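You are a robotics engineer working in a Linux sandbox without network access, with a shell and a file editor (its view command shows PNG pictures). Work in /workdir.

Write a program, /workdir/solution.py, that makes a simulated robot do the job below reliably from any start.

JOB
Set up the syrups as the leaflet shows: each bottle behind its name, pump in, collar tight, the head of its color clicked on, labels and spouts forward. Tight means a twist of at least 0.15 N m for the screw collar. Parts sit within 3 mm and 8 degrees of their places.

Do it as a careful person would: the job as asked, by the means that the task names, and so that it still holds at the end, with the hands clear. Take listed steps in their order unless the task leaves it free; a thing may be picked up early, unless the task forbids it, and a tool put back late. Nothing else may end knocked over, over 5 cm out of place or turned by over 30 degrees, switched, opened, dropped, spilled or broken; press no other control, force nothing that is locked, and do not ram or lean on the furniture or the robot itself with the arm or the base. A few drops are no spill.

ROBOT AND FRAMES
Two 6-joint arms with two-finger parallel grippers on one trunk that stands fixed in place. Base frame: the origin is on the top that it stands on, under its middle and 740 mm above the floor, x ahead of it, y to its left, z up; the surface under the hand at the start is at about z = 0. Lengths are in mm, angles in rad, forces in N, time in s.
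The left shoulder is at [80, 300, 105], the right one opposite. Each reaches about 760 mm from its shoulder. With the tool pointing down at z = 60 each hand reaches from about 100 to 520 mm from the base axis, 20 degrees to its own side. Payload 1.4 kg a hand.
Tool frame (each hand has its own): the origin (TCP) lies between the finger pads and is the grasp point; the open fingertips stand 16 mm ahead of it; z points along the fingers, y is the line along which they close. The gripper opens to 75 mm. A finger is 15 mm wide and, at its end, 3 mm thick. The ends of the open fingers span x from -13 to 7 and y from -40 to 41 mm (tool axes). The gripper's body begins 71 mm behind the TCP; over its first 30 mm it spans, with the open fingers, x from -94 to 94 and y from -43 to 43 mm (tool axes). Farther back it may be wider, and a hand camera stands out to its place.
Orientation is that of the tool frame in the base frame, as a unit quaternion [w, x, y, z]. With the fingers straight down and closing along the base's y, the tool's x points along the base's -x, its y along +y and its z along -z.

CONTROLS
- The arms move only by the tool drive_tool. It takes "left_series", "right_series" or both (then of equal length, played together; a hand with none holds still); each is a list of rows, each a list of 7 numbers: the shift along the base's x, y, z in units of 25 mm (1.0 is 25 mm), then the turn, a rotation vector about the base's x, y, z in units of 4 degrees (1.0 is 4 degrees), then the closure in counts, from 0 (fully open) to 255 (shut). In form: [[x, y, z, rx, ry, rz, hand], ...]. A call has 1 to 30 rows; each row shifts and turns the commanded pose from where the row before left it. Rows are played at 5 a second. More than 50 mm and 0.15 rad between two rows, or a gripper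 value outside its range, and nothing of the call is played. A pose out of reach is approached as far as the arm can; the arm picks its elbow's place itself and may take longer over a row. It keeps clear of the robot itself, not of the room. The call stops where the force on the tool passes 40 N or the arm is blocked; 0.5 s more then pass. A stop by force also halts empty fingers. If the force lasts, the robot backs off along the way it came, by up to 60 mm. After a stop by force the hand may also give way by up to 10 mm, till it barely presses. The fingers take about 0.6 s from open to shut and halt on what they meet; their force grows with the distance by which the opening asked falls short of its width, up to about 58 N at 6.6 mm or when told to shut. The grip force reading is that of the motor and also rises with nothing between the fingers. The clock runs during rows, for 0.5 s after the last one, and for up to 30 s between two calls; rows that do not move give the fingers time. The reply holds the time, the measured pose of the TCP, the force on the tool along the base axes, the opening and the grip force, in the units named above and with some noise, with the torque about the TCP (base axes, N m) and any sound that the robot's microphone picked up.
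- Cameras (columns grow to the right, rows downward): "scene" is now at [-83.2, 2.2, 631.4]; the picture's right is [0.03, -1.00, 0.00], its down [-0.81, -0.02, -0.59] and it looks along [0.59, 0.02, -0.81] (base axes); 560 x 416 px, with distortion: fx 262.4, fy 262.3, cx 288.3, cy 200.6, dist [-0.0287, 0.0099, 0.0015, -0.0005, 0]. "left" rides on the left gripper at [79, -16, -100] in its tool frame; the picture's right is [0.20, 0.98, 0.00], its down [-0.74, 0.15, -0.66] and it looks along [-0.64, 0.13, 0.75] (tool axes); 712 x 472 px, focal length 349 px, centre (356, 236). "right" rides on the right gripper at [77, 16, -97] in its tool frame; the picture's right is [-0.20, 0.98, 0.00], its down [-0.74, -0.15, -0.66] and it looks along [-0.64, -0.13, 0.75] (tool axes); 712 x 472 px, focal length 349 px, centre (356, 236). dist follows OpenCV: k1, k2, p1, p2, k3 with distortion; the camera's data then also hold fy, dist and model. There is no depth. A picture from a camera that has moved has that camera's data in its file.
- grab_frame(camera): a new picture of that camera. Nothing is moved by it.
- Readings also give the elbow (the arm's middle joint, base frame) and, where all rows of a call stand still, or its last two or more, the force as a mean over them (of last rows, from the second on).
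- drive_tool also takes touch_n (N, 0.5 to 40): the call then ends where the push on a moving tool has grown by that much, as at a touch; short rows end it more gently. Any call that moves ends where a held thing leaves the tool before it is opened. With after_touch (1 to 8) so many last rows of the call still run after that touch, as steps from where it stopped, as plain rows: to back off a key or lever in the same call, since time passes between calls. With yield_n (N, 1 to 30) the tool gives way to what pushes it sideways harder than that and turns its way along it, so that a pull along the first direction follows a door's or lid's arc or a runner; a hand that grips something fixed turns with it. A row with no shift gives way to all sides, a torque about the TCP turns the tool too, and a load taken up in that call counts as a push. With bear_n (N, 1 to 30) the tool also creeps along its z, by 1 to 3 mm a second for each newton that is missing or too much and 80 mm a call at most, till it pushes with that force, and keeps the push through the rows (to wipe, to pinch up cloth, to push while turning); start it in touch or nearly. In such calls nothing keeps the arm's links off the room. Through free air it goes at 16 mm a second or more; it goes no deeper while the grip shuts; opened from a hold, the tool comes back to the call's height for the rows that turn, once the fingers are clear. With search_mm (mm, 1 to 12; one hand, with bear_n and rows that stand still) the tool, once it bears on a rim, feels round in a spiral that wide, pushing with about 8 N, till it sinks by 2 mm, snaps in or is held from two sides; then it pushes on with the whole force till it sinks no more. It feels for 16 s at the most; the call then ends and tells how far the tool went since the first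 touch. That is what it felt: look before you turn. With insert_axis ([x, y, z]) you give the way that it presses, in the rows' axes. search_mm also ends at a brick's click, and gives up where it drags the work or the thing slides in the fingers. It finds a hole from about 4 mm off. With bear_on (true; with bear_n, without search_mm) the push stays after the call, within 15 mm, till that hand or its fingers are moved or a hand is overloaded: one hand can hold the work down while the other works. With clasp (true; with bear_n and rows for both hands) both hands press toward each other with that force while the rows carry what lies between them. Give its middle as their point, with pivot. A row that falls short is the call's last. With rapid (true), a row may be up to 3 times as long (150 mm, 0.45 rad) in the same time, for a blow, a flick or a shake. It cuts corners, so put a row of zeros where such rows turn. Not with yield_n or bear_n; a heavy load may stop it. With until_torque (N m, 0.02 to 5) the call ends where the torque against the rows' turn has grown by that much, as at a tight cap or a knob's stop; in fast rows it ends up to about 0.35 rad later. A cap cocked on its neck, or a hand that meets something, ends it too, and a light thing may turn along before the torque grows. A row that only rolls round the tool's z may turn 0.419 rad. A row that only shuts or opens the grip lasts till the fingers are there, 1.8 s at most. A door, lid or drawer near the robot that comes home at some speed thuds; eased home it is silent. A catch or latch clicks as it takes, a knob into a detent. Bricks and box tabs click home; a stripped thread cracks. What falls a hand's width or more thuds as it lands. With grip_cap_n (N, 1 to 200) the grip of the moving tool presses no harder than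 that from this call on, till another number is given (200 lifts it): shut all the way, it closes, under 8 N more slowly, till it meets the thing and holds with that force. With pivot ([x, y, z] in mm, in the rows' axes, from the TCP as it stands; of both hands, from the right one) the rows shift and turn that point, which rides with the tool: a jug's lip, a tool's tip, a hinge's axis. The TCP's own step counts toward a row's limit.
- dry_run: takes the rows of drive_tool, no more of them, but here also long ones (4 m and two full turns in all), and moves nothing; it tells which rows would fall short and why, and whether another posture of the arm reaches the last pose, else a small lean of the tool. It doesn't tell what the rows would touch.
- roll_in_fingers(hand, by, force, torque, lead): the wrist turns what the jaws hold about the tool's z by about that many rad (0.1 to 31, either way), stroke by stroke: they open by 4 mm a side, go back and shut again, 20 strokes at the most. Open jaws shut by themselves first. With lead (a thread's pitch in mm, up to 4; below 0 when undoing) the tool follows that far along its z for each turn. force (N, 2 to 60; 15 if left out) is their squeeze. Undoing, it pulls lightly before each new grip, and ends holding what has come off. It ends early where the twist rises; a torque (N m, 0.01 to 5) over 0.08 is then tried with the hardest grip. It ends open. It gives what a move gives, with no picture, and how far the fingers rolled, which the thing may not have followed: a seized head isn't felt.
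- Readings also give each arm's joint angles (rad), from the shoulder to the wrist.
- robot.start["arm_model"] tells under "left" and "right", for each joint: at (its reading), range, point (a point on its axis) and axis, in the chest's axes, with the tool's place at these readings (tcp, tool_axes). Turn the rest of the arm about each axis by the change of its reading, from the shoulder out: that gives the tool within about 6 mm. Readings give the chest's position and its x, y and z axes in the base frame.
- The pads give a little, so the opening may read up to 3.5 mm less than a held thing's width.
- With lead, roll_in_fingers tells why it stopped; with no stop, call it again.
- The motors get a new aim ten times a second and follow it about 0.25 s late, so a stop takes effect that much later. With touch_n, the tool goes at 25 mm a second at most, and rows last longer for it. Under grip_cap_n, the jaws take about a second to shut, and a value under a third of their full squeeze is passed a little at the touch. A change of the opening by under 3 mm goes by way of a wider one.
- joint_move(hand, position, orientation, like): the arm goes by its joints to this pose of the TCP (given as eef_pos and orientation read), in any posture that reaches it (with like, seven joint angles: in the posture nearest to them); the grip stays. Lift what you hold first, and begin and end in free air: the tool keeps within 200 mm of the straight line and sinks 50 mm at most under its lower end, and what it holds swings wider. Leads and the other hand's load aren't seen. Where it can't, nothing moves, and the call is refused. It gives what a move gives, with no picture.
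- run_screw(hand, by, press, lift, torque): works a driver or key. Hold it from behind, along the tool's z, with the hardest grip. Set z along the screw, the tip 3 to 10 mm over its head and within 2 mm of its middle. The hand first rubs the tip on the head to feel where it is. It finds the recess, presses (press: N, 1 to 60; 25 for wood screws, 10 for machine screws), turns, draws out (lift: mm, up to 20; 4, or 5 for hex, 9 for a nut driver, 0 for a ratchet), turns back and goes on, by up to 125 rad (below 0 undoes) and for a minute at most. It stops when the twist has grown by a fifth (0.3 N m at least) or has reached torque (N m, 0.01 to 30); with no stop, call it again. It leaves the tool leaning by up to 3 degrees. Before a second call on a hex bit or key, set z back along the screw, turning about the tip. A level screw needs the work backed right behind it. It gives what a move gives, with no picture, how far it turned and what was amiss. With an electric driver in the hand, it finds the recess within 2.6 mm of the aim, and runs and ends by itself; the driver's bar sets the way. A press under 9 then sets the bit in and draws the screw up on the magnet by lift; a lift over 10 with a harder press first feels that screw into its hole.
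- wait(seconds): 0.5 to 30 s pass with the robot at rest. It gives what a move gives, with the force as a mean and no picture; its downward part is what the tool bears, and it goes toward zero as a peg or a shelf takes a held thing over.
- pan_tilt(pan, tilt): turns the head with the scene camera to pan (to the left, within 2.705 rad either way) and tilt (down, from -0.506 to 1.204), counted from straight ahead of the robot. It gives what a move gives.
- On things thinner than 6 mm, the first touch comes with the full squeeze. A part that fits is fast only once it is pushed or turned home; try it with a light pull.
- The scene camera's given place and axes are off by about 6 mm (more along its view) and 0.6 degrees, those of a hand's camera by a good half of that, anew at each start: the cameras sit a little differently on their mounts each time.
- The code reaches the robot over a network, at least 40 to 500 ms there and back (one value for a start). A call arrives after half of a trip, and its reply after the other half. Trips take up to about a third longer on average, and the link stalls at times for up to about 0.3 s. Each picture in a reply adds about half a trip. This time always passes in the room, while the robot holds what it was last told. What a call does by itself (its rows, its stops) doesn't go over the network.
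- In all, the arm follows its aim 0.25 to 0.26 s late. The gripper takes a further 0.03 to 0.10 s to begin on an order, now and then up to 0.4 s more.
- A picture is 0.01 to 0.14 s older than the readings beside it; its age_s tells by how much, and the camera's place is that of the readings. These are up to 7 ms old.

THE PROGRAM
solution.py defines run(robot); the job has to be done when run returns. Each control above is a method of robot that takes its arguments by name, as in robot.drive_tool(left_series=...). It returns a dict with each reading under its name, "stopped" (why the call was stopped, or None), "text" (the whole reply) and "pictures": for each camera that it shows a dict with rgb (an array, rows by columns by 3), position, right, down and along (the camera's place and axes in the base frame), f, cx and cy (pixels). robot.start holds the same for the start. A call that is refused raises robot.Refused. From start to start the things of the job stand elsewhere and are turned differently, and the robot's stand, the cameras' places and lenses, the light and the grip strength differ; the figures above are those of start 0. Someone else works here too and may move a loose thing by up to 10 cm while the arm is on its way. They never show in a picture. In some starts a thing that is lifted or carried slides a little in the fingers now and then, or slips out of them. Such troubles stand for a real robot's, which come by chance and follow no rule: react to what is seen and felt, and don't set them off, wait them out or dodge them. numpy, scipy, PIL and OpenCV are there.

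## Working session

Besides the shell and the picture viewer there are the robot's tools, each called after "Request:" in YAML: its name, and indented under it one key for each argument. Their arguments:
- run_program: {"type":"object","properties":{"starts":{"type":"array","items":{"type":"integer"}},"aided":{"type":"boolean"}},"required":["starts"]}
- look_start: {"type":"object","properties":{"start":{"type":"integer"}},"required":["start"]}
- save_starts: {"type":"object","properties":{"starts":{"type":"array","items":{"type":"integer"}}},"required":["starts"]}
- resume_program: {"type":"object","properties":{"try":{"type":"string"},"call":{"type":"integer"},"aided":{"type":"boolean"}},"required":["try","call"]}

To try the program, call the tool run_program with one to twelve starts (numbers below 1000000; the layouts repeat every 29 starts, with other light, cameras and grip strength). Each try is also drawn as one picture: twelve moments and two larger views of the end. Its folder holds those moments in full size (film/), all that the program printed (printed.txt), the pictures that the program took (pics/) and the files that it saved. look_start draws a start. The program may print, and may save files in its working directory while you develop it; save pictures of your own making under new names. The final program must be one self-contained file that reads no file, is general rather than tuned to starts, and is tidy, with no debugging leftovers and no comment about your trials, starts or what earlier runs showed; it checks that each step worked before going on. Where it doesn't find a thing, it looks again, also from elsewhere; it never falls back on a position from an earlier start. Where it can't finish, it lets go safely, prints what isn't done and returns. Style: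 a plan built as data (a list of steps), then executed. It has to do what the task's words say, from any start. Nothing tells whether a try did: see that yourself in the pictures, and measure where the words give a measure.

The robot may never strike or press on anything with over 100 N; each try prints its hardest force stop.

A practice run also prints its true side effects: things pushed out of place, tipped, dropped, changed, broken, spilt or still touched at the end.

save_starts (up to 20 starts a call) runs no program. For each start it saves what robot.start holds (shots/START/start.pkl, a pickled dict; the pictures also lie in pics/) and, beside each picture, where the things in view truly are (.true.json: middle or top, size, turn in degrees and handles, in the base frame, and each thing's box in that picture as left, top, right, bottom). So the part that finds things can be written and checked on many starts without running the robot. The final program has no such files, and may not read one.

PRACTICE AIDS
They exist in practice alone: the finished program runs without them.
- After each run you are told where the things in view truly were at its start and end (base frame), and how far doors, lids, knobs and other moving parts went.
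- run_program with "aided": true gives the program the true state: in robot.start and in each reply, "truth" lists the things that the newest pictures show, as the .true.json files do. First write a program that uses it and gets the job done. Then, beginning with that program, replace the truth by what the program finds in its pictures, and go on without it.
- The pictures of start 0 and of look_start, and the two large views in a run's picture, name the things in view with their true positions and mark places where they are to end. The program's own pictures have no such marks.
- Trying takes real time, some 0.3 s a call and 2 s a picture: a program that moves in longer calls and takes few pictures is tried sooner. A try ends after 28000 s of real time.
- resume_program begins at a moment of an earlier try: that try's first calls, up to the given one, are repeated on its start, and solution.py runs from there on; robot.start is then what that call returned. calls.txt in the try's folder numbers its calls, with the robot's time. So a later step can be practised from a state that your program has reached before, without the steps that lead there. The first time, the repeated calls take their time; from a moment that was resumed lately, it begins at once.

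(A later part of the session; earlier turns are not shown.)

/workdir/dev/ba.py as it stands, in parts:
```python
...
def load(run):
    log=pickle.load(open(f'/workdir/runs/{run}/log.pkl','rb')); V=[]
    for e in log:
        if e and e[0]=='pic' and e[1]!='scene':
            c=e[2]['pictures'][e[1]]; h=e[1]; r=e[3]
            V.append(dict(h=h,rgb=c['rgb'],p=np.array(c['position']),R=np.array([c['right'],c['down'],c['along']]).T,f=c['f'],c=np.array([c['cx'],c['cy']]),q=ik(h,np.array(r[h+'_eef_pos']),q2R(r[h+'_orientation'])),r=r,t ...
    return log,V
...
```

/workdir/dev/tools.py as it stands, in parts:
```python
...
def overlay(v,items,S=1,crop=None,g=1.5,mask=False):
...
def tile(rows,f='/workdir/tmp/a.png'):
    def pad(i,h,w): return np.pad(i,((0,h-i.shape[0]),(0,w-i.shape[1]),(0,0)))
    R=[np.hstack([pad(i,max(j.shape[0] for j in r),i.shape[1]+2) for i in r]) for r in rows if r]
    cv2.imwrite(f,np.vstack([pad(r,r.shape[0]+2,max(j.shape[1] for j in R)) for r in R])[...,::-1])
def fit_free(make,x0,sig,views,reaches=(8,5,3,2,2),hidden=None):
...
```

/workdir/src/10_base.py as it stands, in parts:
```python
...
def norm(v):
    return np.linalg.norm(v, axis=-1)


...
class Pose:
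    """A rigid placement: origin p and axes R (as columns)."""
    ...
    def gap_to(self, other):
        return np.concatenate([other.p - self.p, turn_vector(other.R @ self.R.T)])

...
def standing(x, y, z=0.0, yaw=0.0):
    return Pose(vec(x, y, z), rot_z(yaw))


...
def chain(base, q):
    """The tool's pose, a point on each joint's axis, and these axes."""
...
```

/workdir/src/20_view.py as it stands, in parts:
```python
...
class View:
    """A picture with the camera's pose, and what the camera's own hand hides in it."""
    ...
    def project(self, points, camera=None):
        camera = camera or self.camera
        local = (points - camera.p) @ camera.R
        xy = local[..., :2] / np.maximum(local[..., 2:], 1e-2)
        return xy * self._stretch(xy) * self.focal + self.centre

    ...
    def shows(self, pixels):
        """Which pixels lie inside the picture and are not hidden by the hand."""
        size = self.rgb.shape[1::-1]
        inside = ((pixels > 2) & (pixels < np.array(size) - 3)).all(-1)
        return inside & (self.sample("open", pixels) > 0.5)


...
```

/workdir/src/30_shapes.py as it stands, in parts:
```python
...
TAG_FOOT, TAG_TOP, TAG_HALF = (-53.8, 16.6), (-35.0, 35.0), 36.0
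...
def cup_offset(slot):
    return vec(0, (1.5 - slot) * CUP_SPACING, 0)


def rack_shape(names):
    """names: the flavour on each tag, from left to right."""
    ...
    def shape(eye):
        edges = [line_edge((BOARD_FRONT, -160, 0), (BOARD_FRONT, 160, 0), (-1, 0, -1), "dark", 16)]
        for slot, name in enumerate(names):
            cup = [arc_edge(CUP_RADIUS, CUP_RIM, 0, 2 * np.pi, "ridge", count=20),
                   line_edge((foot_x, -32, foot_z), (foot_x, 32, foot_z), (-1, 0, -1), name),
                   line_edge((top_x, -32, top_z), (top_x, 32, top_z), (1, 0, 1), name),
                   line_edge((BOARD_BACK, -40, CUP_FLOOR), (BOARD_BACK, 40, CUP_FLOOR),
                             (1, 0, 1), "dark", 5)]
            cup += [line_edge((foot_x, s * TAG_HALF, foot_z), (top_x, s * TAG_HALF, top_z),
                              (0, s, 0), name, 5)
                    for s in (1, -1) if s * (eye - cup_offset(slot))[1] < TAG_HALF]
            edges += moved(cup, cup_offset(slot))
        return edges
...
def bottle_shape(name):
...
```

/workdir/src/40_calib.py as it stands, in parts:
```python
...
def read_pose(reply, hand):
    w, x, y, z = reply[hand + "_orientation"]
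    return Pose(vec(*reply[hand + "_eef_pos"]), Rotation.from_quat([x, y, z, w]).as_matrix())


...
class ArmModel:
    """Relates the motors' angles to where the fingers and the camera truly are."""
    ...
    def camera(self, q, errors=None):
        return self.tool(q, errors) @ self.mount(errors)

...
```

View /workdir/start0/pics/000_scene.png

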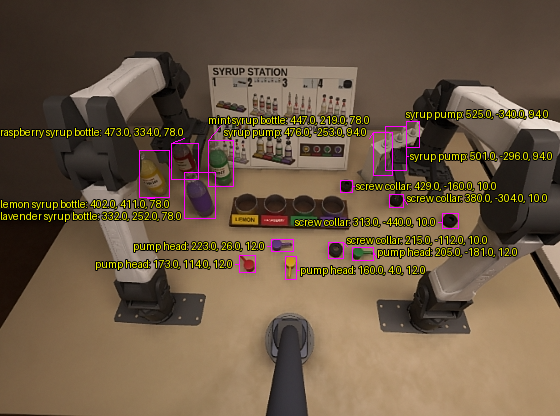

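```bash
cd /workdir; cat dev/e2.py dev/e3.py; cat runs/008_start0/out.txt | cut -c1-330 | head -70; ls runs/006_start0/pics | head -100 | tr '\n' ' '; python3 -c "
import json;print(json.dumps(json.load(open('shots/0/pics/000_scene.true.json')))[:4500])"
```

```text
def main(b):
    rng=np.random.default_rng(1)
    for h in ('left','right'):
        p=b.cmd[h][0]
        b.line(h,[p[0],p[1],150],ori(0,6)); b.line(h,[p[0],p[1],240],ori(0,28))
    b.swing('left',[150,560,240],ori(70,25))
    b.swing('right',[150,-560,240],ori(-70,25))
    b.pic('scene')
    for h,s in (('right',-1),('left',1)):
        b.swing(h,(300,50*s,260),ori(-s*30,30))
        c=b.log[0][1]['pictures'][h]; p0=np.array(b.log[0][1][h+'_eef_pos']);R0=q2R(b.log[0][1][h+'_orientation'])
        mp=R0.T@(c['position']-p0); ax=R0.T@(c['along']-0.3*c['down']); ax/=np.linalg.norm(ax)
        n=0
        while n<26:
            p=rng.uniform([180,-380,90],[450,380,360]); R=ori(rng.uniform(-70,70),rng.uniform(-10,70))@Rx(rng.uniform(-.6,.6))@Rz(rng.uniform(-.8,.8))
            if p[2]<235 and (abs(p[1])>80 or p[0]>380): continue
            if (n<12)!=(p[2]<235): continue
            q=ik(h,p,R)
            if margin(q)<0.03: continue
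            cp=p+R@mp; d=np.array([520,30,60])-cp
            if d@(R@ax)/np.linalg.norm(d)<0.95: continue
            q0=ik(h,*b.cmd[h]); ok=True
            for t in np.linspace(0,1,12):
                pp,RR=fk(h,q0+(q-q0)*t)
                for u in ([0,45,16],[0,-45,16],[110,45,-90],[110,-45,-90],[-94,50,-71],[-94,-50,-71]):
                    w=pp+RR@u
                    if w[2]<60 or (w[2]<200 and abs(w[1])>165 and w[0]>250) or w[0]>500+0.25*w[2] or (w[0]<80 and abs(w[1])<100): ok=False
            if not ok: continue
            b.swing(h,p,R); b.pic(h); n+=1
        b.swing(h,(300,250*s,280),ori(0,35))
        if h=='right':
            for p,y,t in (((430,-330,240),10,28),((440,-330,190),29,25),((460,-320,170),29,45),((440,-330,110),29,45),((400,-330,130),10,20),((380,-330,240),10,28)):
                b.line(h,p,ori(y,t)); b.pic(h)
        else:
            for p,y,t in (((380,330,240),0,25),((250,330,220),0,18),((280,380,130),15,15),((330,395,150),15,35),((330,395,90),15,45),((280,380,130),15,15),((250,380,240),15,25)):
                b.line(h,p,ori(y,t)); b.pic(h)
        b.swing(h,[150,560*s,240],ori(70*s,25))
    b.swing('right',(260,-150,260),ori(70,30))
    for g in (0,80,160,255):
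        b.grip('right',g); b.pic('right')
    b.grip('right',0)
    b.swing('right',(260,-140,150),ori(80,35)); b.pic('right'); b.pic('scene')
    b.swing('left',(280,120,250),ori(-30,28))
    for p,y,t in (((290,110,80),0,0),((290,110,80),-45,0),((290,110,80),-90,0),((290,110,80),-135,0),((290,110,80),45,0),((290,110,80),70,0),((290,110,110),-20,50),((290,80,130),-70,70)):
        b.swing('left',p,ori(y,t)); b.pic('right'); b.pic('scene')
    b.swing('left',(290,110,80),ori(-90,0))
    for g in (0,80,160,255):
        b.grip('left',g); b.pic('right'); b.pic('left')
def main(b):
    h='right'
    def show(tag,ref=None):
        p,R=b.pose(h); q=ik(h,p,R); c=b.cmd[h] if ref is None else ref
        print(f'{tag:8s}',b.last['clock'],'dp',np.round(p-c[0],1),'dq',np.round((q-ik(h,*c))/D,2),'F',b.last[h+'_force'])
    def wait(n,s=0.5,ref=None):
        for i in range(n): b.last=b.r.wait(seconds=s); show(' wait',ref)
    def smooth(p,R,n,hold=0):
        p0,R0=b.cmd[h];v=rv(R@R0.T);t=np.arange(1,n+1)/n;u=10*t**3-15*t**4+6*t**5
        b.play(h,[(p0+(np.array(p)-p0)*a,ex(v*a)@R0) for a in list(u)+[1]*hold],quiet=True)
    b.line(h,(300,-100,150),ori(30,20),quiet=True);show('fast');wait(3);wait(1,3)
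    smooth((330,-30,230),ori(30,30),12);show('smooth');wait(2);wait(1,3)
    smooth((330,-30,200),ori(30,30),8);show('down');wait(2)
    ref=[b.cmd[h][0].copy(),b.cmd[h][1]]
    for d,n in (((1,0,0),5),((-1,0,0),7),((0,1,0),5),((0,0,1),5),((0,0,-1),6)):
        for i in range(n): b.line(h,b.cmd[h][0]+d,quiet=True); show(str(b.cmd[h][0]-ref[0]),ref)
    for k in range(3):
        smooth((330-20*k,-30+15*k,200+10*(-1)**k),ori(30+10*k,30),6);show('move')
        q=ik(h,*b.cmd[h]);A=np.array([.5,.6,-.7,1.5,1.4,1.4])*D
        b.play(h,[fk(h,q+A*a) for a in (1,1,-.85,-.85,.7,.7,-.55,-.55,.4,.4,-.25,-.25,0)],quiet=True);show('dither');wait(1)
    for k in range(4):
        smooth((330-20*k,-30+15*k,200+10*(-1)**k),ori(30+10*k,30),6);show('move')
        ref=[b.cmd[h][0].copy(),b.cmd[h][1]]
        for i in range(4):
            p,R=b.pose(h); b.line(h,b.cmd[h][0]+ref[0]-p,ref[1]@R.T@b.cmd[h][1],hold=1,quiet=True); show(' corr',ref)
7   TRUTH [('bottle', [332.0, 252.0, 78.0], 129.0, 0, [0.0, 155.0], {})]
16 settled left [332. 252. 180.] 7 [-1.   1.  -0.6] [-0.1  0.4  0.4] [1.0, 0.4, -0.1] [-0.01, -0.05, -0.07]
19 settled left [332. 252. 145.] 2 [-0.1  0.4  0.4] [-0.  -0.   0.2] [-1.8, 0.2, -1.6] [0.02, 0.07, 0.04]
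20   TRUTH [('bottle', [332.0, 252.0, 78.0], 129.0, 0, [0.0, 155.0], {})]
21 left [339.3 251.  151.4] t 29.6 err [-1.9  0.2 -1.9] [ 0.3  0.5 -0. ] F [0.1, 0.0, -0.3] T [0.03, 0.04, 0.02] w 25.7 38.4 []
22   TRUTH [('bottle', [332.0, 253.0, 78.0], 129.0, 1, [0.0, 156.0], {})]
23 left [338.8 251.1 211.2] t 32.8 err [-3.   0.1 -3.4] [ 0.2  1.  -0.2] F [-3.6, 0.7, -7.1] T [-0.02, -0.1, 0.01] w 25.7 38.7 []
     true tcp [330.9 251.  203.3]
24   TRUTH [('bottle', [329.0, 253.0, 136.0], 129.0, 1, [58.0, 214.0], {})]
[-2.4, 0.1, -6.7]
34 settled left [ 325. -110.  198.] 7 [-0.4  0.6  0. ] [ 0.2 -0.   0.2] [0.7, 1.1, -6.0] [0.0, 0.03, 0.03]
35   TRUTH [('bottle', [331.0, -105.0, 129.0], 84.0, 1, [51.0, 207.0], {})]
36   TRUTH [('bottle', [331.0, -105.0, 129.0], 84.0, 1, [51.0, 207.0], {})]
37 left [ 335.1 -115.4  205.3] t 51.0 err [-5.3  6.2 -8.3] [2.  1.8 0.1] F [4.2, -6.4, 2.7] T [0.12, 0.16, 0.02] w 25.7 38.1 []
     true tcp [ 323.4 -107.8  189.8]
38 left [ 335.2 -115.5  196.4] t 52.3 err [-0.8 -0.2 -0.8] [ 0.3  0.3 -0.1] F [2.7, -5.5, 5.3] T [0.21, 0.15, 0.01] w 25.4 37.7 []
     true tcp [ 327.9 -114.4  188. ]
39 left [ 335.2 -115.6  187.4] t 53.5 err [ 3.  -6.1  6.2] [-1.8 -1.  -0.1] F [3.2, -5.0, 7.5] T [0.21, 0.09, 0.03] w 25.4 37.7 []
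     true tcp [ 331.6 -120.5  185.6]
40 left [ 335.3 -115.6  178.4] t 54.8 err [  6.4 -12.3  12.9] [-3.4 -2.1 -0.1] F [4.0, -4.9, 7.7] T [0.26, 0.06, 0.05] w 25.4 37.5 []
     true tcp [ 335.1 -126.8  183. ]
41 left [ 335.3 -115.7  175.4] t 56.0 err [  7.5 -13.   15.3] [-4.  -2.5 -0.1] F [3.4, -4.7, 8.0] T [0.24, 0.03, 0.03] w 25.2 36.7 []
     true tcp [ 336.2 -127.6  182.3]
42 left [ 335.3 -115.7  172.4] t 57.1 err [  9.2 -15.2  17.2] [-4.7 -3.  -0. ] F [3.6, -5.3, 8.8] T [0.21, 0.03, 0.08] w 25.6 37.1 []
     true tcp [ 337.8 -129.9  181.1]
43 left [ 335.3 -115.7  169.4] t 58.3 err [  9.7 -16.3  19.5] [-5.1 -3.2 -0.1] F [3.0, -5.4, 9.4] T [0.23, 0.05, 0.04] w 25.6 37.0 []
     true tcp [ 338.3 -131.   180.3]
44   TRUTH [('bottle', [338.0, -116.0, 117.0], 87.0, 12, [34.0, 200.0], {})]
45 left [ 335.3 -115.7  169.4] t 60.3 err [ 0.5 -2.4  3.5] [-0.9 -0.4 -0. ] F [-0.7, 0.1, 2.0] T [-0.1, -0.06, 0.05] w 57.2 0.2 []
46 left [ 335.1 -115.4  209.3] t 62.5 err [ 0.3 -2.4  1.9] [-0.9 -0.5 -0.1] F [-5.0, 6.7, -4.5] T [-0.07, -0.02, 0.01] w 57.2 0.1 []
     true tcp [ 329.  -116.7  203.5]
47   TRUTH []
50   TRUTH [('p pump', [476.0, -253.0, 94.0], -61.0, 0, [9.0, 179.0], {}), ('p pump', [501.0, -296.0, 94.0], -61.0, 0, [9.0, 179.0], {}), ('p pump', [526.0, -340.0, 94.0], -61.0, 0, [9.0, 179.0], {}), ('bottle', [386.0, -187.0, 45.0], 7.0, 112, [-18.0, 109.0], {}), ('p pump', [550.0, -383.0, 94.0], -61.0, 0, [9.0, 179.0], {}), (
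51 right [ 430.1 -267.5  233.6] t 70.5 err [-2.8  0.9 -2.5] [0.1 0.7 0.7] F [-2.7, 0.8, -1.5] T [0.0, 0.05, 0.06] w 33.3 0.1 []
57 settled right [ 476. -253.  190.] 5 [-0.6 -0.1 -0.4] [0.  0.  0.1] [1.9, -0.6, 2.1] [-0.06, -0.08, 0.06]
59 settled right [ 476. -253.  154.] 1 [ 0.4 -0.  -0.1] [0.  0.  0.1] [-0.3, 0.2, 2.2] [-0.05, 0.16, 0.0]
60   TRUTH [('p pump', [476.0, -253.0, 94.0], -61.0, 0, [9.0, 179.0], {})]
61 right [ 488.8 -249.6  167.5] t 84.0 err [0.5 0.2 1.9] [ 0.  -0.5 -0.2] F [-3.9, -0.9, -0.3] T [0.01, -0.11, -0.03] w 5.1 30.2 []
62   TRUTH [('p pump', [477.0, -254.0, 94.0], -64.0, 1, [9.0, 180.0], {})]
63 right [ 487.8 -249.7  227.4] t 87.2 err [0.8 0.8 1.6] [ 0.3 -0.7 -0.1] F [-4.8, -0.1, -4.6] T [0.01, -0.08, 0.03] w 5.1 30.6 []
     true tcp [ 478.8 -252.3  214.7]
64   TRUTH [('p pump', [476.0, -253.0, 154.0], -64.0, 1, [69.0, 239.0], {})]
65 right [ 486.4 -249.7  306.8] t 91.0 err [1.2 1.2 3. ] [ 0.3 -0.7 -0.1] F [-5.7, 0.1, -7.9] T [0.05, -0.1, 0.03] w 5.1 30.2 []
     true tcp [ 479.2 -251.9  296.1]
66   TRUTH [('p pump', [475.0, -254.0, 235.0], -64.0, 1, [150.0, 320.0], {})]
75 settled right [ 325. -110.  322.] 7 [-0.7  1.2  0.2] [ 0.  -0.2  0.1] [-1.5, -3.9, -4.9] [-0.06, 0.07, 0.05]
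76   TRUTH [('p pump', [320.0, -117.0, 260.0], -49.0, 2, [174.0, 346.0], {})]
77   TRUTH [('p pump', [320.0, -117.0, 260.0], -49.0, 2, [175.0, 346.0], {})]
78 right [ 332.3 -101.8  310.5] t 107.0 err [-1.5 -0.9 -1. ] [-0.7  0.7  0.4] F [2.7, 0.4, 4.6] T [-0.1, 0.04, 0.05] w 5.1 29.9 []
     true tcp [ 325.2 -109.4  296.8]
79 right [ 332.6 -101.6  284.8] t 108.8 err [-1.5 -1.8 -1.1] [-0.7  0.7  0.2] F [3.2, 2.3, 4.2] T [-0.08, 0.05, 0.04] w 5.1 29.9 []
     true tcp [ 325.2 -110.3  270.7]
80 right [ 332.9 -101.4  259. ] t 110.6 err [-2.1 -0.5 -2. ] [-0.7  0.7  0.4] F [2.9, 1.7, 4.2] T [-0.1, 0.06, 0.04] w 5.1 29.9 []
     true tcp [ 324.6 -109.   243.8]
83 settled right [ 325. -110.  240.] 2 [-0.1  0.3  0.7] [-0.2 -0.2  0.3] [0.1, 1.3, 2.5] [-0.05, 0.04, -0.08]
84   TRUTH [('p pump', [320.0, -117.0, 177.0], -48.0, 2, [91.0, 262.0], {})]
85 right [ 333.6 -100.9  244.5] t 116.1 err [-1.9 -2.4 -2. ] [-0.2  1.  -0.8] F [2.4, 2.9, 4.9] T [-0.07, 0.09, -0.09] w 5.1 30.7 []
     true tcp [ 325.2 -110.5  229.2]
86 right [ 333.7 -100.8  234.5] t 117.3 err [-2.3 -2.2 -2.7] [-0.2  1.1 -0.6] F [2.4, 3.0, 2.8] T [-0.05, 0.1, -0.06] w 5.1 30.6 []
     true tcp [ 324.8 -110.3  218.4]
87 right [ 333.9 -100.7  224.6] t 118.5 err [-2.6 -2.4 -2.5] [-0.2  1.1 -0.6] F [2.8, 1.5, 4.1] T [-0.08, 0.09, -0.03] w 5.1 29.5 []
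     true tcp [ 324.6 -110.5  208.7]
88 right [ 334.  -100.6  214.6] t 119.7 err [-1.8 -3.2 -2.2] [-0.2  1.  -0.8] F [3.0, 3.4, 4.0] T [-0.03, 0.09, -0.04] w 5.1 30.1 []
     true tcp [ 325.3 -111.3  198.9]
89 right [ 334.1 -100.6  204.7] t 120.8 err [-1.7 -2.7 -2.3] [-0.2  1.  -0.8] F [2.7, 2.6, 2.5] T [-0.09, 0.1, -0.06] w 5.1 30.7 []
     true tcp [ 325.4 -110.9  188.9]
90 right [ 334.2 -100.5  201.7] t 122.1 err [-1.  -2.1 -1.9] [-0.1  0.9 -0.7] F [0.6, 2.4, 3.9] T [-0.05, 0.11, -0.1] w 5.1 30.1 []
     true tcp [ 326.2 -110.2  186.2]
91 right [ 334.2 -100.5  198.7] t 123.3 err [-0.9 -1.7 -1.9] [-0.1  0.8 -0.6] F [1.5, 1.5, 3.3] T [-0.06, 0.09, -0.09] w 5.1 29.7 []
     true tcp [ 326.3 -109.8  183.2]
000_left.json 000_left.png 000_right.json 000_right.png 000_scene.json 000_scene.png 009_scene.json 009_scene.png 013_right.json 013_right.png 016_right.json 016_right.png 018_right.json 018_right.png 020_right.json 020_right.png 023_right.json 023_right.png 025_right.json 025_right.png 027_right.json 027_right.png 030_right.json 030_right.png 032_right.json 032_right.png 035_right.json 035_right.png 037_right.json 037_right.png 040_right.json 040_right.png 042_right.json 042_right.png 045_right.json 045_right.png 047_right.json 047_right.png 050_right.json 050_right.png 052_right.json 052_right.png 055_right.json 055_right.png 057_right.json 057_right.png 060_right.json 060_right.png 062_right.json 062_right.png 065_right.json 065_right.png 067_right.json 067_right.png 070_right.json 070_right.png 073_right.json 073_right.png 076_right.json 076_right.png 079_right.json 079_right.png 082_right.json 082_right.png 084_right.json 084_right.png 086_right.json 086_right.png 089_right.json 089_right.png 091_right.json 091_right.png 096_left.json 096_left.png 098_left.json 098_left.png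 101_left.json 101_left.png 103_left.json 103_left.png 105_left.json 105_left.png 108_left.json 108_left.png 110_left.json 110_left.png 112_left.json 112_left.png 115_left.json 115_left.png 117_left.json 117_left.png 119_left.json 119_left.png 122_left.json 122_left.png 124_left.json 124_left.png 126_left.json 126_left.png {"time_s": 0.0, "things": [{"name": "lemon syrup bottle", "centre": [402.0, 411.0, 78.0], "size": [52.0, 52.0, 155.0], "yaw": -87.0, "tilt": 0, "foot_top_z": [0.0, 155.0], "box": [139, 150, 169, 197]}, {"name": "syrup pump", "centre": [476.0, -253.0, 94.0], "size": [26.0, 26.0, 170.0], "yaw": -61.0, "tilt": 0, "foot_top_z": [9.0, 179.0], "box": [373, 132, 392, 175]}, {"name": "raspberry syrup bottle", "centre": [473.0, 334.0, 78.0], "size": [52.0, 52.0, 155.0], "yaw": -112.0, "tilt": 0, "foot_top_z": [0.0, 155.0], "box": [171, 143, 198, 179]}, {"name": "syrup pump", "centre": [501.0, -296.0, 94.0], "size": [26.0, 26.0, 170.0], "yaw": -61.0, "tilt": 0, "foot_top_z": [9.0, 179.0], "box": [385, 126, 406, 170]}, {"name": "mint syrup bottle", "centre": [447.0, 219.0, 78.0], "size": [52.0, 52.0, 155.0], "yaw": -87.0, "tilt": 0, "foot_top_z": [0.0, 155.0], "box": [208, 140, 233, 186]}, {"name": "syrup pump", "centre": [525.0, -340.0, 94.0], "size": [26.0, 26.0, 170.0], "yaw": -61.0, "tilt": 0, "foot_top_z": [9.0, 179.0], "box": [406, 121, 419, 147]}, {"name": "lavender syrup bottle", "centre": [332.0, 252.0, 78.0], "size": [52.0, 52.0, 155.0], "yaw": 129.0, "tilt": 0, "foot_top_z": [0.0, 155.0], "box": [184, 172, 215, 218]}, {"name": "syrup pump", "centre": [550.0, -383.0, 94.0], "size": [26.0, 26.0, 170.0], "yaw": -61.0, "tilt": 0, "foot_top_z": [9.0, 179.0]}, {"name": "screw collar", "centre": [215.0, -112.0, 10.0], "size": [36.0, 36.0, 20.0], "yaw": -125.0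, "tilt": 0, "foot_top_z": [0.0, 20.0], "box": [328, 242, 343, 258]}, {"name": "pump head", "centre": [160.0, 4.0, 12.0], "size": [26.0, 54.0, 24.0], "yaw": -93.0, "tilt": 0, "foot_top_z": [0.0, 24.0], "box": [285, 256, 296, 279]}, {"name": "screw collar", "centre": [429.0, -160.0, 10.0], "size": [36.0, 36.0, 20.0], "yaw": -122.0, "tilt": 0, "foot_top_z": [0.0, 20.0], "box": [340, 180, 352, 192]}, {"name": "pump head", "centre": [173.0, 114.0, 12.0], "size": [26.0, 54.0, 24.0], "yaw": 135.0, "tilt": 0, "foot_top_z": [0.0, 24.0], "box": [239, 255, 255, 272]}, {"name": "screw collar", "centre": [380.0, -304.0, 10.0], "size": [36.0, 36.0, 20.0], "yaw": -56.0, "tilt": 0, "foot_top_z": [0.0, 20.0], "box": [389, 194, 403, 207]}, {"name": "pump head", "centre": [205.0, -181.0, 12.0], "size": [26.0, 54.0, 24.0], "yaw": 3.0, "tilt": 0, "foot_top_z": [0.0, 24.0], "box": [352, 247, 373, 260]}, {"name": "screw collar", "centre": [313.0, -440.0, 10.0], "size": [36.0, 36.0, 20.0], "yaw": -109.0, "tilt": 0, "foot_top_z": [0.0, 20.0], "box": [442, 213, 458, 228]}, {"name": "pump head", "centre": [223.0, 26.0, 12.0], "size": [26.0, 54.0, 24.0], "yaw": 6.0, "tilt": 0, "foot_top_z": [0.0, 24.0], "box": [271, 239, 293, 251]}]}
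```

```bash
cd /workdir; cut -c1-150 runs/007_start0/out.txt | head -75; python3 -c "
import pickle
log=pickle.load(open('runs/008_start0/log.pkl','rb'))
print(log[22][3]['text']); print(log[0][1].keys())"
```

```text
fast     2.1 dp [-5.2 -2.5 -0.2] dq [-0.09 -0.6   0.53  0.71 -0.81 -0.52] F [-3.2, -2.9, -3.4]
 wait    3.4 dp [-4.  -1.8  0.3] dq [ 0.09 -0.58  0.45  0.47 -0.35 -0.42] F [-3.2, -3.2, -2.7]
 wait    4.7 dp [-3.9 -1.7  0.3] dq [ 0.1  -0.55  0.42  0.47 -0.35 -0.41] F [-3.1, -2.4, -2.2]
 wait    5.9 dp [-3.9 -1.7  0.4] dq [ 0.1  -0.55  0.4   0.49 -0.35 -0.41] F [-3.0, -2.0, -1.6]
 wait    9.7 dp [-3.7 -1.6  0.5] dq [ 0.09 -0.5   0.33  0.52 -0.36 -0.42] F [-1.6, -2.1, -1.3]
smooth   12.9 dp [0.3 1.1 0.4] dq [-0.04 -0.5   0.73 -0.97 -0.4  -0.51] F [-2.8, -4.6, -4.6]
 wait    14.2 dp [0.2 1.  0.4] dq [-0.07 -0.43  0.61 -0.82 -0.47 -0.51] F [-3.0, -4.7, -4.6]
 wait    15.5 dp [0.2 1.1 0.5] dq [-0.06 -0.4   0.55 -0.79 -0.47 -0.5 ] F [-2.2, -4.6, -4.8]
 wait    19.3 dp [0.2 1.2 0.6] dq [-0.07 -0.54  0.75 -1.   -0.51 -0.51] F [-2.6, -3.6, -3.8]
down     21.6 dp [-1.4 -1.1 -1.8] dq [-0.14  0.08  0.12  0.36 -0.54 -0.53] F [4.0, 4.0, 3.1]
 wait    22.9 dp [-1.2 -0.9 -1.8] dq [-0.11  0.05  0.19  0.23 -0.48 -0.52] F [4.0, 4.7, 3.3]
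 wait    24.2 dp [-1.2 -1.  -1.8] dq [-0.12  0.04  0.21  0.23 -0.48 -0.53] F [4.1, 4.5, 2.6]
[1. 0. 0.] 25.1 dp [-0.4 -0.9 -1.8] dq [-0.21  0.17  0.06  0.23 -0.49 -0.5 ] F [1.9, 2.3, 0.7]
[2. 0. 0.] 26.1 dp [ 0.1 -1.2 -1.9] dq [-0.26  0.27 -0.06  0.33 -0.39 -0.43] F [-1.1, -0.1, -0.9]
[3. 0. 0.] 27.1 dp [ 0.1 -1.2 -1.8] dq [-0.26  0.28 -0.09  0.35 -0.39 -0.43] F [-2.1, -0.9, -1.2]
[4. 0. 0.] 28.1 dp [ 1.1 -0.7 -1.3] dq [-0.34  0.36 -0.24  0.23 -0.44 -0.43] F [-4.3, -4.0, -3.9]
[5. 0. 0.] 29.1 dp [ 1.2 -0.7 -1.2] dq [-0.35  0.38 -0.29  0.26 -0.45 -0.44] F [-4.1, -4.1, -3.9]
[4. 0. 0.] 30.1 dp [ 1.1 -0.6 -1. ] dq [-0.33  0.39 -0.35  0.31 -0.44 -0.42] F [-1.7, -1.8, -2.8]
[3. 0. 0.] 31.0 dp [ 0.4 -0.5 -1.6] dq [-0.23  0.27 -0.08  0.16 -0.42 -0.44] F [3.1, 2.4, 2.6]
[2. 0. 0.] 32.0 dp [ 0.3 -0.5 -1.7] dq [-0.22  0.25 -0.03  0.14 -0.41 -0.43] F [3.4, 2.5, 3.0]
[1. 0. 0.] 33.0 dp [-0.4 -0.9 -2.5] dq [-0.16  0.19  0.18  0.15 -0.37 -0.48] F [4.2, 4.5, 3.1]
[0. 0. 0.] 34.0 dp [-1.  -0.3 -2.3] dq [-0.06  0.15  0.19  0.13 -0.42 -0.38] F [4.0, 4.1, 3.3]
[-1.  0.  0.] 35.0 dp [-2.8 -0.9 -2.9] dq [ 0.06 -0.16  0.66  0.09 -0.45 -0.35] F [4.2, 4.3, 3.8]
[-2.  0.  0.] 36.0 dp [-3.3 -0.7 -2.5] dq [ 0.17 -0.27  0.72  0.06 -0.34 -0.27] F [4.6, 4.1, 3.6]
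[-2.  1.  0.] 37.0 dp [-4.3  0.4 -2.5] dq [ 0.43 -0.23  0.67  0.1  -0.22 -0.05] F [1.7, 0.0, -0.5]
[-2.  2.  0.] 38.0 dp [-3.6  1.1 -1.6] dq [ 0.4  -0.13  0.41  0.08 -0.27 -0.1 ] F [-3.7, -3.2, -3.8]
[-2.  3.  0.] 38.9 dp [-3.7  2.  -0.6] dq [ 0.55 -0.03  0.08  0.23 -0.15  0.  ] F [-2.0, -5.7, -2.9]
[-2.  4.  0.] 39.9 dp [-4.5  3.  -0.8] dq [ 0.76  0.01  0.07  0.22 -0.04  0.19] F [-2.4, -4.2, -2.8]
[-2.  5.  0.] 40.9 dp [-3.9  3.5 -1.2] dq [ 0.74  0.17 -0.01  0.14 -0.05  0.18] F [-3.5, -4.3, -4.4]
[-2.  5.  1.] 41.9 dp [-3.6  4.1  0. ] dq [ 0.71  0.17 -0.24  0.15 -0.21  0.16] F [-4.0, -5.2, -3.9]
[-2.  5.  2.] 42.9 dp [-3.4  4.5  1. ] dq [ 0.79  0.14 -0.36  0.13 -0.03  0.3 ] F [-2.7, -3.4, -3.9]
[-2.  5.  3.] 43.9 dp [-2.3  5.6  2.9] dq [ 0.79  0.34 -0.96  0.24 -0.04  0.13] F [-3.7, -4.7, -4.5]
[-2.  5.  4.] 44.9 dp [-2.6  6.2  3.9] dq [ 0.88  0.31 -1.11  0.28 -0.04  0.21] F [-3.6, -5.5, -4.0]
[-2.  5.  5.] 45.8 dp [-1.8  6.8  6. ] dq [ 0.87  0.57 -1.87  0.69  0.05  0.29] F [-4.8, -4.8, -3.9]
[-2.  5.  4.] 46.8 dp [-1.7  6.3  5.9] dq [ 0.78  0.58 -1.9   0.78 -0.06  0.23] F [-0.5, -1.1, 0.3]
[-2.  5.  3.] 47.8 dp [-2.9  5.2  3. ] dq [ 0.81  0.46 -1.21  0.66 -0.02  0.31] F [3.1, 1.8, 2.1]
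[-2.  5.  2.] 48.7 dp [-2.8  4.4  2.2] dq [ 0.69  0.54 -1.19  0.8  -0.09  0.24] F [1.9, 2.5, 1.9]
[-2.  5.  1.] 49.7 dp [-3.2  4.4  1.1] dq [ 0.79  0.47 -0.87  0.61  0.05  0.3 ] F [1.1, 1.5, 3.3]
[-2.  5.  0.] 50.7 dp [-3.9  3.5 -0.8] dq [ 0.73  0.47 -0.54  0.65 -0.08  0.22] F [3.4, 3.1, 3.9]
[-2.  5. -1.] 51.7 dp [-3.9  3.8 -1.8] dq [ 0.76  0.46 -0.3   0.42 -0.06  0.25] F [3.8, 3.4, 3.9]
move     53.7 dp [ 0.7  1.  -0.3] dq [-0.03 -0.23  0.49 -0.72 -0.08  0.18] F [-2.6, -1.9, -4.3]
dither   57.0 dp [0.1 0.1 0.7] dq [-0.01 -0.36  0.4  -0.47 -0.03 -0.06] F [-3.7, -3.6, -4.1]
 wait    58.3 dp [0.1 0.2 0.8] dq [ 0.   -0.34  0.35 -0.44 -0.03 -0.05] F [-3.1, -3.9, -3.5]
move     60.3 dp [-0.8 -1.6 -1.7] dq [0.06 0.12 0.07 0.44 0.47 0.7 ] F [3.9, 4.7, 3.5]
dither   63.8 dp [-0.2  0.4 -0.1] dq [-0.03 -0.18  0.3  -0.34 -0.24 -0.08] F [2.3, 2.6, 2.6]
 wait    65.1 dp [-0.2 -0.3 -1. ] dq [-0.04 -0.13  0.38 -0.25 -0.06  0.03] F [3.0, 3.8, 3.3]
move     67.1 dp [2.1 0.1 0.9] dq [-0.05 -0.4   0.52 -0.87  0.64  0.73] F [-3.3, -4.3, -3.3]
dither   70.5 dp [ 0.2 -0.2 -1.7] dq [-0.04 -0.06  0.46 -0.33 -0.01 -0.04] F [-0.9, -0.9, -1.8]
 wait    71.8 dp [ 0.2 -0.2 -1.6] dq [-0.04 -0.06  0.42 -0.31 -0.01 -0.04] F [-0.6, 0.0, -2.5]
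move     73.8 dp [0.  1.4 0.8] dq [-0.03 -0.23  0.23 -0.53 -0.54 -0.56] F [-4.5, -4.9, -4.4]
 corr    75.0 dp [ 1.2 -0.2 -0.4] dq [ 0.02 -0.06  0.24 -0.36  0.42  0.12] F [-2.6, -3.5, -2.3]
 corr    76.1 dp [ 0.  -0.2  0.8] dq [ 0.09 -0.12  0.01 -0.02  0.31  0.23] F [-4.3, -4.5, -4.1]
 corr    77.3 dp [ 1.1 -0.7  0.5] dq [-0.27  0.03 -0.15  0.05 -0.14  0.14] F [-3.0, -2.0, -1.8]
 corr    78.5 dp [-0.1  0.4  0.4] dq [ 0.01  0.02 -0.11  0.03 -0.09  0.03] F [-0.1, -0.5, 1.3]
move     80.5 dp [-0.2 -2.7 -1.3] dq [-0.08  0.08  0.    0.58  0.5   0.55] F [3.3, 4.6, 3.9]
 corr    81.6 dp [-0.7 -0.1 -0.7] dq [ 0.04  0.11 -0.05  0.21 -0.09 -0.09] F [0.5, 0.9, -1.9]
 corr    82.8 dp [-0.5  0.6  0.1] dq [-0.03  0.01 -0.04  0.   -0.37 -0.14] F [2.0, 3.6, 0.9]
 corr    84.0 dp [-1.6  0.6  0.3] dq [ 0.2  -0.44  0.53 -0.42 -0.1  -0.04] F [1.6, 0.2, 0.5]
 corr    85.2 dp [1.1 1.6 2.3] dq [-0.06 -0.19 -0.07 -0.5  -0.21 -0.06] F [-2.4, -3.3, -2.3]
move     87.1 dp [1.8 0.1 0.5] dq [-0.09 -0.43  0.62 -0.9   0.47  0.74] F [-3.3, -4.2, -4.8]
 corr    88.3 dp [ 0.1 -0.1  0. ] dq [-0.1   0.14 -0.21  0.21 -0.27 -0.35] F [-2.8, -4.3, -3.9]
 corr    89.5 dp [-1.4 -0.9 -2.2] dq [ 0.04  0.05  0.27  0.22 -0.18 -0.33] F [3.3, 4.5, 3.3]
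 corr    90.7 dp [-1.  -0.4 -1. ] dq [ 0.02  0.13 -0.05  0.32 -0.24 -0.34] F [-1.9, -2.2, -2.6]
 corr    92.0 dp [-0.9  0.4  0.4] dq [ 0.14  0.18 -0.36  0.38 -0.05 -0.16] F [-0.1, -2.3, -4.1]
move     93.9 dp [ 0.5 -1.5 -0.9] dq [-0.09  0.12 -0.05  0.32  0.43  0.77] F [2.5, 2.4, 2.6]
 corr    95.1 dp [-0.5 -0.5 -0.6] dq [ 0.1   0.16 -0.16  0.36  0.16 -0.03] F [1.3, 1.2, -0.5]
 corr    96.3 dp [0.  0.1 0. ] dq [-0.   -0.11  0.16 -0.18 -0.13 -0.42] F [3.5, 4.4, 3.3]
 corr    97.4 dp [0.2 0.2 0.5] dq [-0.13 -0.13  0.11 -0.2  -0.4  -0.48] F [-2.8, -2.5, -2.3]
 corr    98.6 dp [-0.2  1.6  0.8] dq [ 0.09  0.   -0.08 -0.24 -0.19 -0.15] F [-2.5, -5.0, -4.7]
clock: 29.6
left_eef_pos: [337.4, 251.2, 149.5]
left_orientation: [0.34, 0.064, 0.937, -0.04]
left_force: [0.1, 0.0, -0.3]
left_mean force: [-0.18, -0.21, 0.15]
left_ft_torque: [0.03, 0.04, 0.02]
left_gripper_width: 25.7
left_finger_force: 38.4
left_joint angles: [0.159, -0.433, 0.0, 2.176, 0.7, 1.552, 0.028]
left_elbow: [-29.0, 315.3, 343.3]
right_eef_pos: [261.5, -246.1, 156.4]
right_orientation: [0.224, -0.441, 0.865, 0.086]
right_force: [-2.3, -0.4, -2.3]
right_mean force: [-1.89, 0.1, -1.81]
right_ft_torque: [0.0, 0.09, -0.03]
right_gripper_width: 75.0
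right_finger_force: 0.0
right_joint angles: [0.161, -0.471, 0.0, 2.073, 1.152, 1.274, -0.723]
right_elbow: [-40.7, -314.2, 342.2]
left joints allow a turn about the tool's z of: [2.269, -2.094]
chest position: [-0.1, 0.0, 105.0]
chest axes: [[1.0, 0.0, 0.0], [0.0, 1.0, 0.0], [0.0, 0.0, 1.0]]
head pan, tilt: [0.028, 0.937]
dict_keys(['stopped', 'text', 'clock', 'left_eef_pos', 'left_orientation', 'left_force', 'left_ft_torque', 'left_gripper_width', 'left_finger_force', 'left_joint angles', 'left_elbow', 'right_eef_pos', 'right_orientation', 'right_force', 'right_ft_torque', 'right_gripper_width', 'right_finger_force', 'right_joint angles', 'right_elbow', 'chest position', 'chest axes', 'head pan, tilt', 'truth', 'pictures', 'arm_model'])
```

```bash
cd /workdir; python3 - <<'E'
s=open('src/30_shapes.py').read()
s=s.replace("""                              (0, s, 0), name, 5)
                    for s in (1, -1) if s * (eye - cup_offset(slot))[1] < TAG_HALF]""","""                              (0, s, 0), name, 5) for s in (1, -1)]""")
open('src/30_shapes.py','w').write(s)
E
cat >> dev/tools.py <<'E'
def cal0():
    L,E,P=pickle.load(open('/workdir/tmp/cal0.pkl','rb'))
    V=[]
    for d in L:
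        v=View(dict(rgb=d['rgb'],f=349.,cx=356,cy=236),Pose(*d['cam']),Pose(*d['tool']),d['w']);v.h=d['h'];V.append(v)
    return V,E,P
E
time python3 tmp/t.py
```

```text
[('005_start0', 99), ('006_start0', 65)] 1211 misfit 0.3821534631676434 98.66361880302429 [array([ 7.15,  0.72, -1.55, -0.04,  0.11,  0.04]), array([ 5.74, -0.14, -6.07,  0.14,  0.14, -0.06])] [np.float64(5.0), np.float64(0.5)]
    [ 0.12  0.42 -0.22  0.97 -0.88  1.6 ] [-6.28  2.9   5.34] [-0.1  -0.16  0.  ] [ 6.48  0.44 -3.66] [0.01 0.1  0.04]
    [0.77 0.04 0.2  2.27 0.86 3.89] [5.31 2.63 4.14] [0.1 0.1 0. ] [ 6.74  0.97 -8.75] [ 0.04 -0.28 -0.4 ]
  anchored 0.3748938596314904 16.390509843826294
    [-0.01  0.48 -0.29  0.97 -0.9   1.61] [-6.17  3.86 -1.84] [-0.35 -0.82 -0.  ] [ 6.5   0.42 -3.69] [0.02 0.11 0.04]
    [0.62 0.11 0.14 2.26 0.86 3.89] [ 4.07  3.11 -0.42] [-0.14 -0.58  0.  ] [ 6.86  0.99 -8.84] [ 0.04 -0.27 -0.4 ]
   [[-10.7 -10.3  -9.8 -10.4  -8.3  -9.3  -7.4  -9.4  -6.7  -7.2  -5.4  -9.3  -8.7]
 [  7.1   8.    8.    7.8   5.7   6.    7.3   6.5   7.2   5.2   5.1   6.3   7. ]]
[('005_start0', 99)] 591 misfit 0.347446629326202 12.538572549819946 [array([ 6.93,  0.8 , -0.89, -0.08,  0.11,  0.04]), array([ 5.83, -0.15, -6.39,  0.1 ,  0.13, -0.06])] [np.float64(5.0), np.float64(0.5)]
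    [-0.2  -0.28  0.34  0.77 -0.94  1.63] [-14.33   0.31   9.04] [ 0.1  -0.13 -0.  ] [ 5.89  0.42 -3.75] [-0.06  0.16  0.05]
    [ 0.4  -0.72  0.1   2.67  0.83  3.67] [-6.3   3.63  6.44] [-0.1   0.05  0.  ] [ 6.3   0.53 -6.94] [ 0.14 -0.19 -0.27]
  anchored 0.352340685469973 4.2410805225372314
    [-0.25 -0.32  0.35  0.69 -0.93  1.63] [-12.8    0.75  -1.57] [-0.08 -0.49 -0.  ] [ 6.09  0.27 -4.01] [-0.07  0.16  0.05]
    [ 0.33 -0.67  0.08  2.59  0.85  3.67] [-5.63  3.37 -1.3 ] [-0.36 -0.32  0.  ] [ 6.48  0.6  -6.98] [ 0.16 -0.18 -0.28]
   [[-17.3 -17.4 -17.2 -17.7 -17.1 -17.6 -16.3 -17.3 -16.  -16.2 -15.3 -17.5 -17. ]
 [  4.7   4.7   4.9   5.1   3.2   3.6   4.1   4.4   3.9   2.8   2.7   3.9   4.1]]
[('005_start22', 99)] 363 misfit 0.3703059273461908 9.050961256027222 [array([-5.19,  0.67,  4.16, -0.06,  0.19,  0.05]), array([-0.7 , -1.87,  3.6 ,  0.14,  0.09, -0.06])] [np.float64(5.0), np.float64(5.0)]
    [ 0.56 -0.65  1.11 -0.22  2.05 -0.24] [-9.16  6.18 10.19] [ 0.35 -0.39  0.  ] [-5.34  0.72  2.02] [-0.12  0.02  0.05]
    [-0.67 -0.53  0.09  2.72 -2.04  2.25] [1.47 1.95 8.46] [-0.36  0.29 -0.  ] [1.18 0.02 0.12] [ 0.27  0.38 -0.06]
  anchored 0.3770805676327652 2.9285950660705566
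    [ 0.57 -0.63  0.93 -0.03  2.08 -0.23] [-8.07  5.08 -2.19] [ 0.28 -0.86  0.  ] [-5.6   0.97  2.27] [-0.08 -0.01  0.05]
    [-0.75 -0.59 -0.11  2.91 -2.02  2.2 ] [ 1.88  1.75 -2.66] [-0.51 -0.11 -0.  ] [ 0.74 -0.33  0.65] [ 0.26  0.39 -0.06]
   [[-11.2 -12.  -10.6 -11.3 -10.9 -11.  -11.  -11.5 -11.  -11.5 -11.3 -11. ]
 [  4.2   4.2   4.9   4.4   4.7   5.1   5.    4.5   4.8   4.5   4.6   5. ]]
[('005_start13', 99)] 642 misfit 0.3515189112753552 12.80790638923645 [array([-2.77,  2.25,  5.85, -0.06,  0.13,  0.04]), array([-2.87, -0.56,  3.23,  0.15,  0.11, -0.08])] [np.float64(5.0), np.float64(0.5)]
    [-0.23 -0.94 -0.22 -3.88  0.53 -4.84] [-27.     0.86   3.66] [ 0.33  0.28 -0.  ] [-3.77  3.53  4.65] [0.04 0.09 0.03]
    [ 0.03 -0.69 -0.07 -1.84  0.43  0.85] [-16.59  -1.32   4.59] [-0.33 -0.31  0.  ] [-1.59  0.01  2.89] [ 0.23  0.1  -0.21]
  anchored 0.3738008356444432 3.487421751022339
    [-0.28 -0.78 -0.18 -4.08  0.54 -4.83] [-24.25   1.79   1.63] [ 0.45  0.09 -0.  ] [-3.33  3.19  4.27] [0.   0.12 0.03]
    [-0.03 -0.61 -0.11 -2.    0.43  0.89] [-14.74  -2.01   1.22] [-0.26 -0.42 -0.  ] [-1.29  0.16  2.77] [ 0.24  0.15 -0.25]
   [[-5.3 -5.2 -5.7 -5.9 -6.3 -6.9 -6.5 -7.  -6.2 -6.3 -7.1 -6.7]
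 [-1.6 -1.9 -2.1 -1.9 -3.1 -2.6 -4.2 -2.3 -3.7 -2.1 -4.7 -2.8]]
real	3m27.286s
user	5m19.203s
sys	0m4.291s
```

```bash
cd /workdir; python3 - <<'E'
exec(open('/workdir/dev/tools.py').read())
for s in (0,13,22,5,7):
    st=pickle.load(open(f'shots/{s}/start.pkl','rb'))
    for h in ('left','right'):
        m=ArmModel(st,h);a=st[h+'_joint angles']; sg=1 if h=='right' else -1
        q=np.array([sg*a[0],a[1],a[3],a[4],sg*(a[5]-np.pi/2),sg*a[6]])
        print(s,h,m.base,chain(m.base,q)[0].gap_to(read_pose(st,h))/[1,1,1,DEG,DEG,DEG],st['chest position'],m.given_mount.p, st[h+'_eef_pos'])
print(st['arm_model'])
E
```

```text
0 left [ 60. 300. 105.] [ 0.32 -0.26  0.34 -0.07 -0.08 -0.06] [-0.1, 0.0, 105.0] [ 78.34 -16.77 -99.43] [399.8, 297.4, 122.5]
0 right [  60. -300.  105.] [-0.08  0.11  0.16 -0.05  0.09  0.06] [-0.1, 0.0, 105.0] [ 77.16  17.26 -97.36] [308.9, -296.9, 121.8]
13 left [ 60. 300. 105.] [-0.11 -0.33 -0.07 -0.07  0.15  0.  ] [0.1, -0.0, 105.0] [ 78.64 -15.59 -99.51] [397.3, 300.5, 133.8]
13 right [  60. -300.  105.] [-0.18  0.3   0.11 -0.05  0.03  0.06] [0.1, -0.0, 105.0] [  80.57   17.77 -100.01] [399.4, -296.1, 135.3]
22 left [ 60. 300. 105.] [ 0.28  0.11  0.17  0.05 -0.2  -0.06] [0.0, -0.0, 105.1] [  78.36  -16.11 -100.  ] [308.6, 296.7, 129.5]
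22 right [  60. -300.  105.] [-0.21 -0.13  0.15 -0.05  0.09 -0.06] [0.0, -0.0, 105.1] [ 80.44  17.95 -99.84] [308.3, -296.9, 130.4]
5 left [ 60. 300. 105.] [-0.3  -0.2   0.05  0.05  0.09 -0.17] [0.1, 0.1, 105.1] [ 79.54 -16.76 -99.45] [398.9, 296.7, 122.9]
5 right [  60. -300.  105.] [ 0.26 -0.22 -0.08  0.04 -0.05 -0.06] [0.1, 0.1, 105.1] [ 78.63  15.37 -99.7 ] [309.0, -555.3, 132.1]
7 left [ 60. 300. 105.] [-0.18 -0.52 -0.16  0.05  0.09 -0.06] [-0.2, -0.0, 104.9] [ 79.64 -16.35 -99.34] [399.7, 296.8, 130.7]
7 right [  60. -300.  105.] [-0.44  0.01 -0.3   0.01  0.15  0.  ] [-0.2, -0.0, 104.9] [  78.25   14.75 -100.1 ] [399.2, -298.5, 130.6]
{'left': {'at': [0.00419, 0.43371, 0.0, 1.27112, 1.42803, 1.56329, 0.01222], 'range': [[-2.58309, 3.01942], [-1.53589, 2.05949], [0.0, 0.0], [0.03491, 3.05433], [-1.53589, 1.53589], [0.03491, 3.10669], [-2.05949, 2.05949]], 'point': [[60.0, 300.0, -40.9], [80.0, 299.9, 0.0], [80.0, 299.9, 0.0], [190.9, 299.4, 239.6], [441.7, 298.4, 266.3], [481.9, 298.2, 192.7], [442.7, 298.1, 157.1]], 'axis': [[0.0, 0.0, -1.0], [0.0042, 1.0, 0.0], [0.0, 0.0, 0.0], [0.0042, 1.0, 0.0], [0.0042, 1.0, 0.0], [1.0, -0.0042, 0.0088], [-0.0087, 0.0076, 0.9999]], 'slides': [False, False, False, False, False, False, False], 'tcp': [399.8, 296.8, 25.7], 'tool_axes': [[-0.9999, -0.0081, -0.0087], [-0.008, 0.9999, -0.0076], [0.0087, -0.0076, -0.9999]]}, 'right': {'at': [0.00297, 0.43354, 0.0, 1.2713, 1.43012, 1.57272, 0.01902], 'range': [[-2.58309, 3.01942], [-1.53589, 2.05949], [0.0, 0.0], [0.03491, 3.05433], [-1.53589, 1.53589], [0.03491, 3.10669], [-2.05949, 2.05949]], 'point': [[60.0, -300.0, -40.9], [80.0, -299.9, 0.0], [80.0, -299.9, 0.0], [190.9, -299.6, 239.6], [441.7, -298.8, 266.3], [481.7, -298.7, 192.6], [442.5, -298.9, 157.0]], 'axis': [[0.0, 0.0, 1.0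], [-0.0031, 1.0, 0.0], [0.0, 0.0, 0.0], [-0.0031, 1.0, 0.0], [-0.0031, 1.0, 0.0], [-1.0, -0.0031, -0.0067], [0.0067, -0.0018, -1.0]], 'slides': [False, False, False, False, False, False, False], 'tcp': [399.3, -298.4, 25.7], 'tool_axes': [[-0.9999, 0.0159, -0.0067], [0.0159, 0.9999, -0.0017], [0.0067, -0.0018, -1.0]]}}
```

```bash
cd /workdir; cat > tmp/t2.py <<'E'
exec(open('/workdir/dev/tools.py').read())
V,E,P=cal0()
st=pickle.load(open('shots/0/start.pkl','rb'))
G=globals()
def setg(names,vals):
    for n,v in zip(names,vals):
        if '.' in n: a,i=n.split('.');t=list(G[a]);t[int(i)]=v;G[a]=tuple(t)
        else: G[n]=v
def getg(n): return G[n.split('.')[0]][int(n.split('.')[1])] if '.' in n else G[n]
def refit(names,mk,pose,views,yaw=0):
    def make(x):
        setg(names,x[3:]); return mk(),standing(x[0],x[1],0,x[2]*DEG)
    x=fit_free(make,[*pose,0]+[getg(n) for n in names],[3,3,yaw+1e-6]+[2]*len(names),views,(5,3,2,2))
    print(x[:3],dict(zip(names,x[3:].round(1).tolist())));return x
near=sorted(V,key=lambda v:norm(v.camera.p-[325,17,30]))[:24]
x=refit(['CUP_SPACING','CUP_RADIUS','CUP_RIM','CUP_FLOOR','BOARD_FRONT','BOARD_BACK','TAG_FOOT.0','TAG_FOOT.1','TAG_TOP.0','TAG_TOP.1','TAG_HALF'],lambda:rack_shape(FLAVOURS),(325,17),near,1)
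ims=[overlay(v,[(rack_shape(FLAVOURS),standing(x[0],x[1],0,x[2]*DEG))],mask=True) for v in near[2:20:9]]
for t in st['truth']:
    if 'bottle' in t['name']:
        n=t['name'].split()[0];c=np.array(t['centre'])+[-10,7.7,0]
        vs=[v for v in V if v.shows(v.project(c[None]))[0]];vs=sorted(vs,key=lambda v:norm(v.camera.p-c))[:16]
        x=refit(['BOTTLE_RADIUS','SLEEVE.0','SLEEVE.1'],lambda:bottle_shape(n),c[:2],vs)
        ims.append(overlay(vs[0],[(bottle_shape(n),standing(x[0],x[1]))],2,(88,130)))
tile([ims[:2],ims[2:]])
E
python3 tmp/t2.py
```

```text
  support 0.69 med 0.19 [325.44  17.04   0.43] {'CUP_SPACING': 80.0, 'CUP_RADIUS': 29.8, 'CUP_RIM': 44.2, 'CUP_FLOOR': 15.0, 'BOARD_FRONT': -54.3, 'BOARD_BACK': 37.4, 'TAG_FOOT.0': -53.9, 'TAG_FOOT.1': 16.4, 'TAG_TOP.0': -35.1, 'TAG_TOP.1': 34.8, 'TAG_HALF': 35.9}Traceback (most recent call last):
  File "/workdir/tmp/t2.py", line 18, in <module>
    for t in st['truth']:
             ~~^^^^^^^^^
KeyError: 'truth'
```

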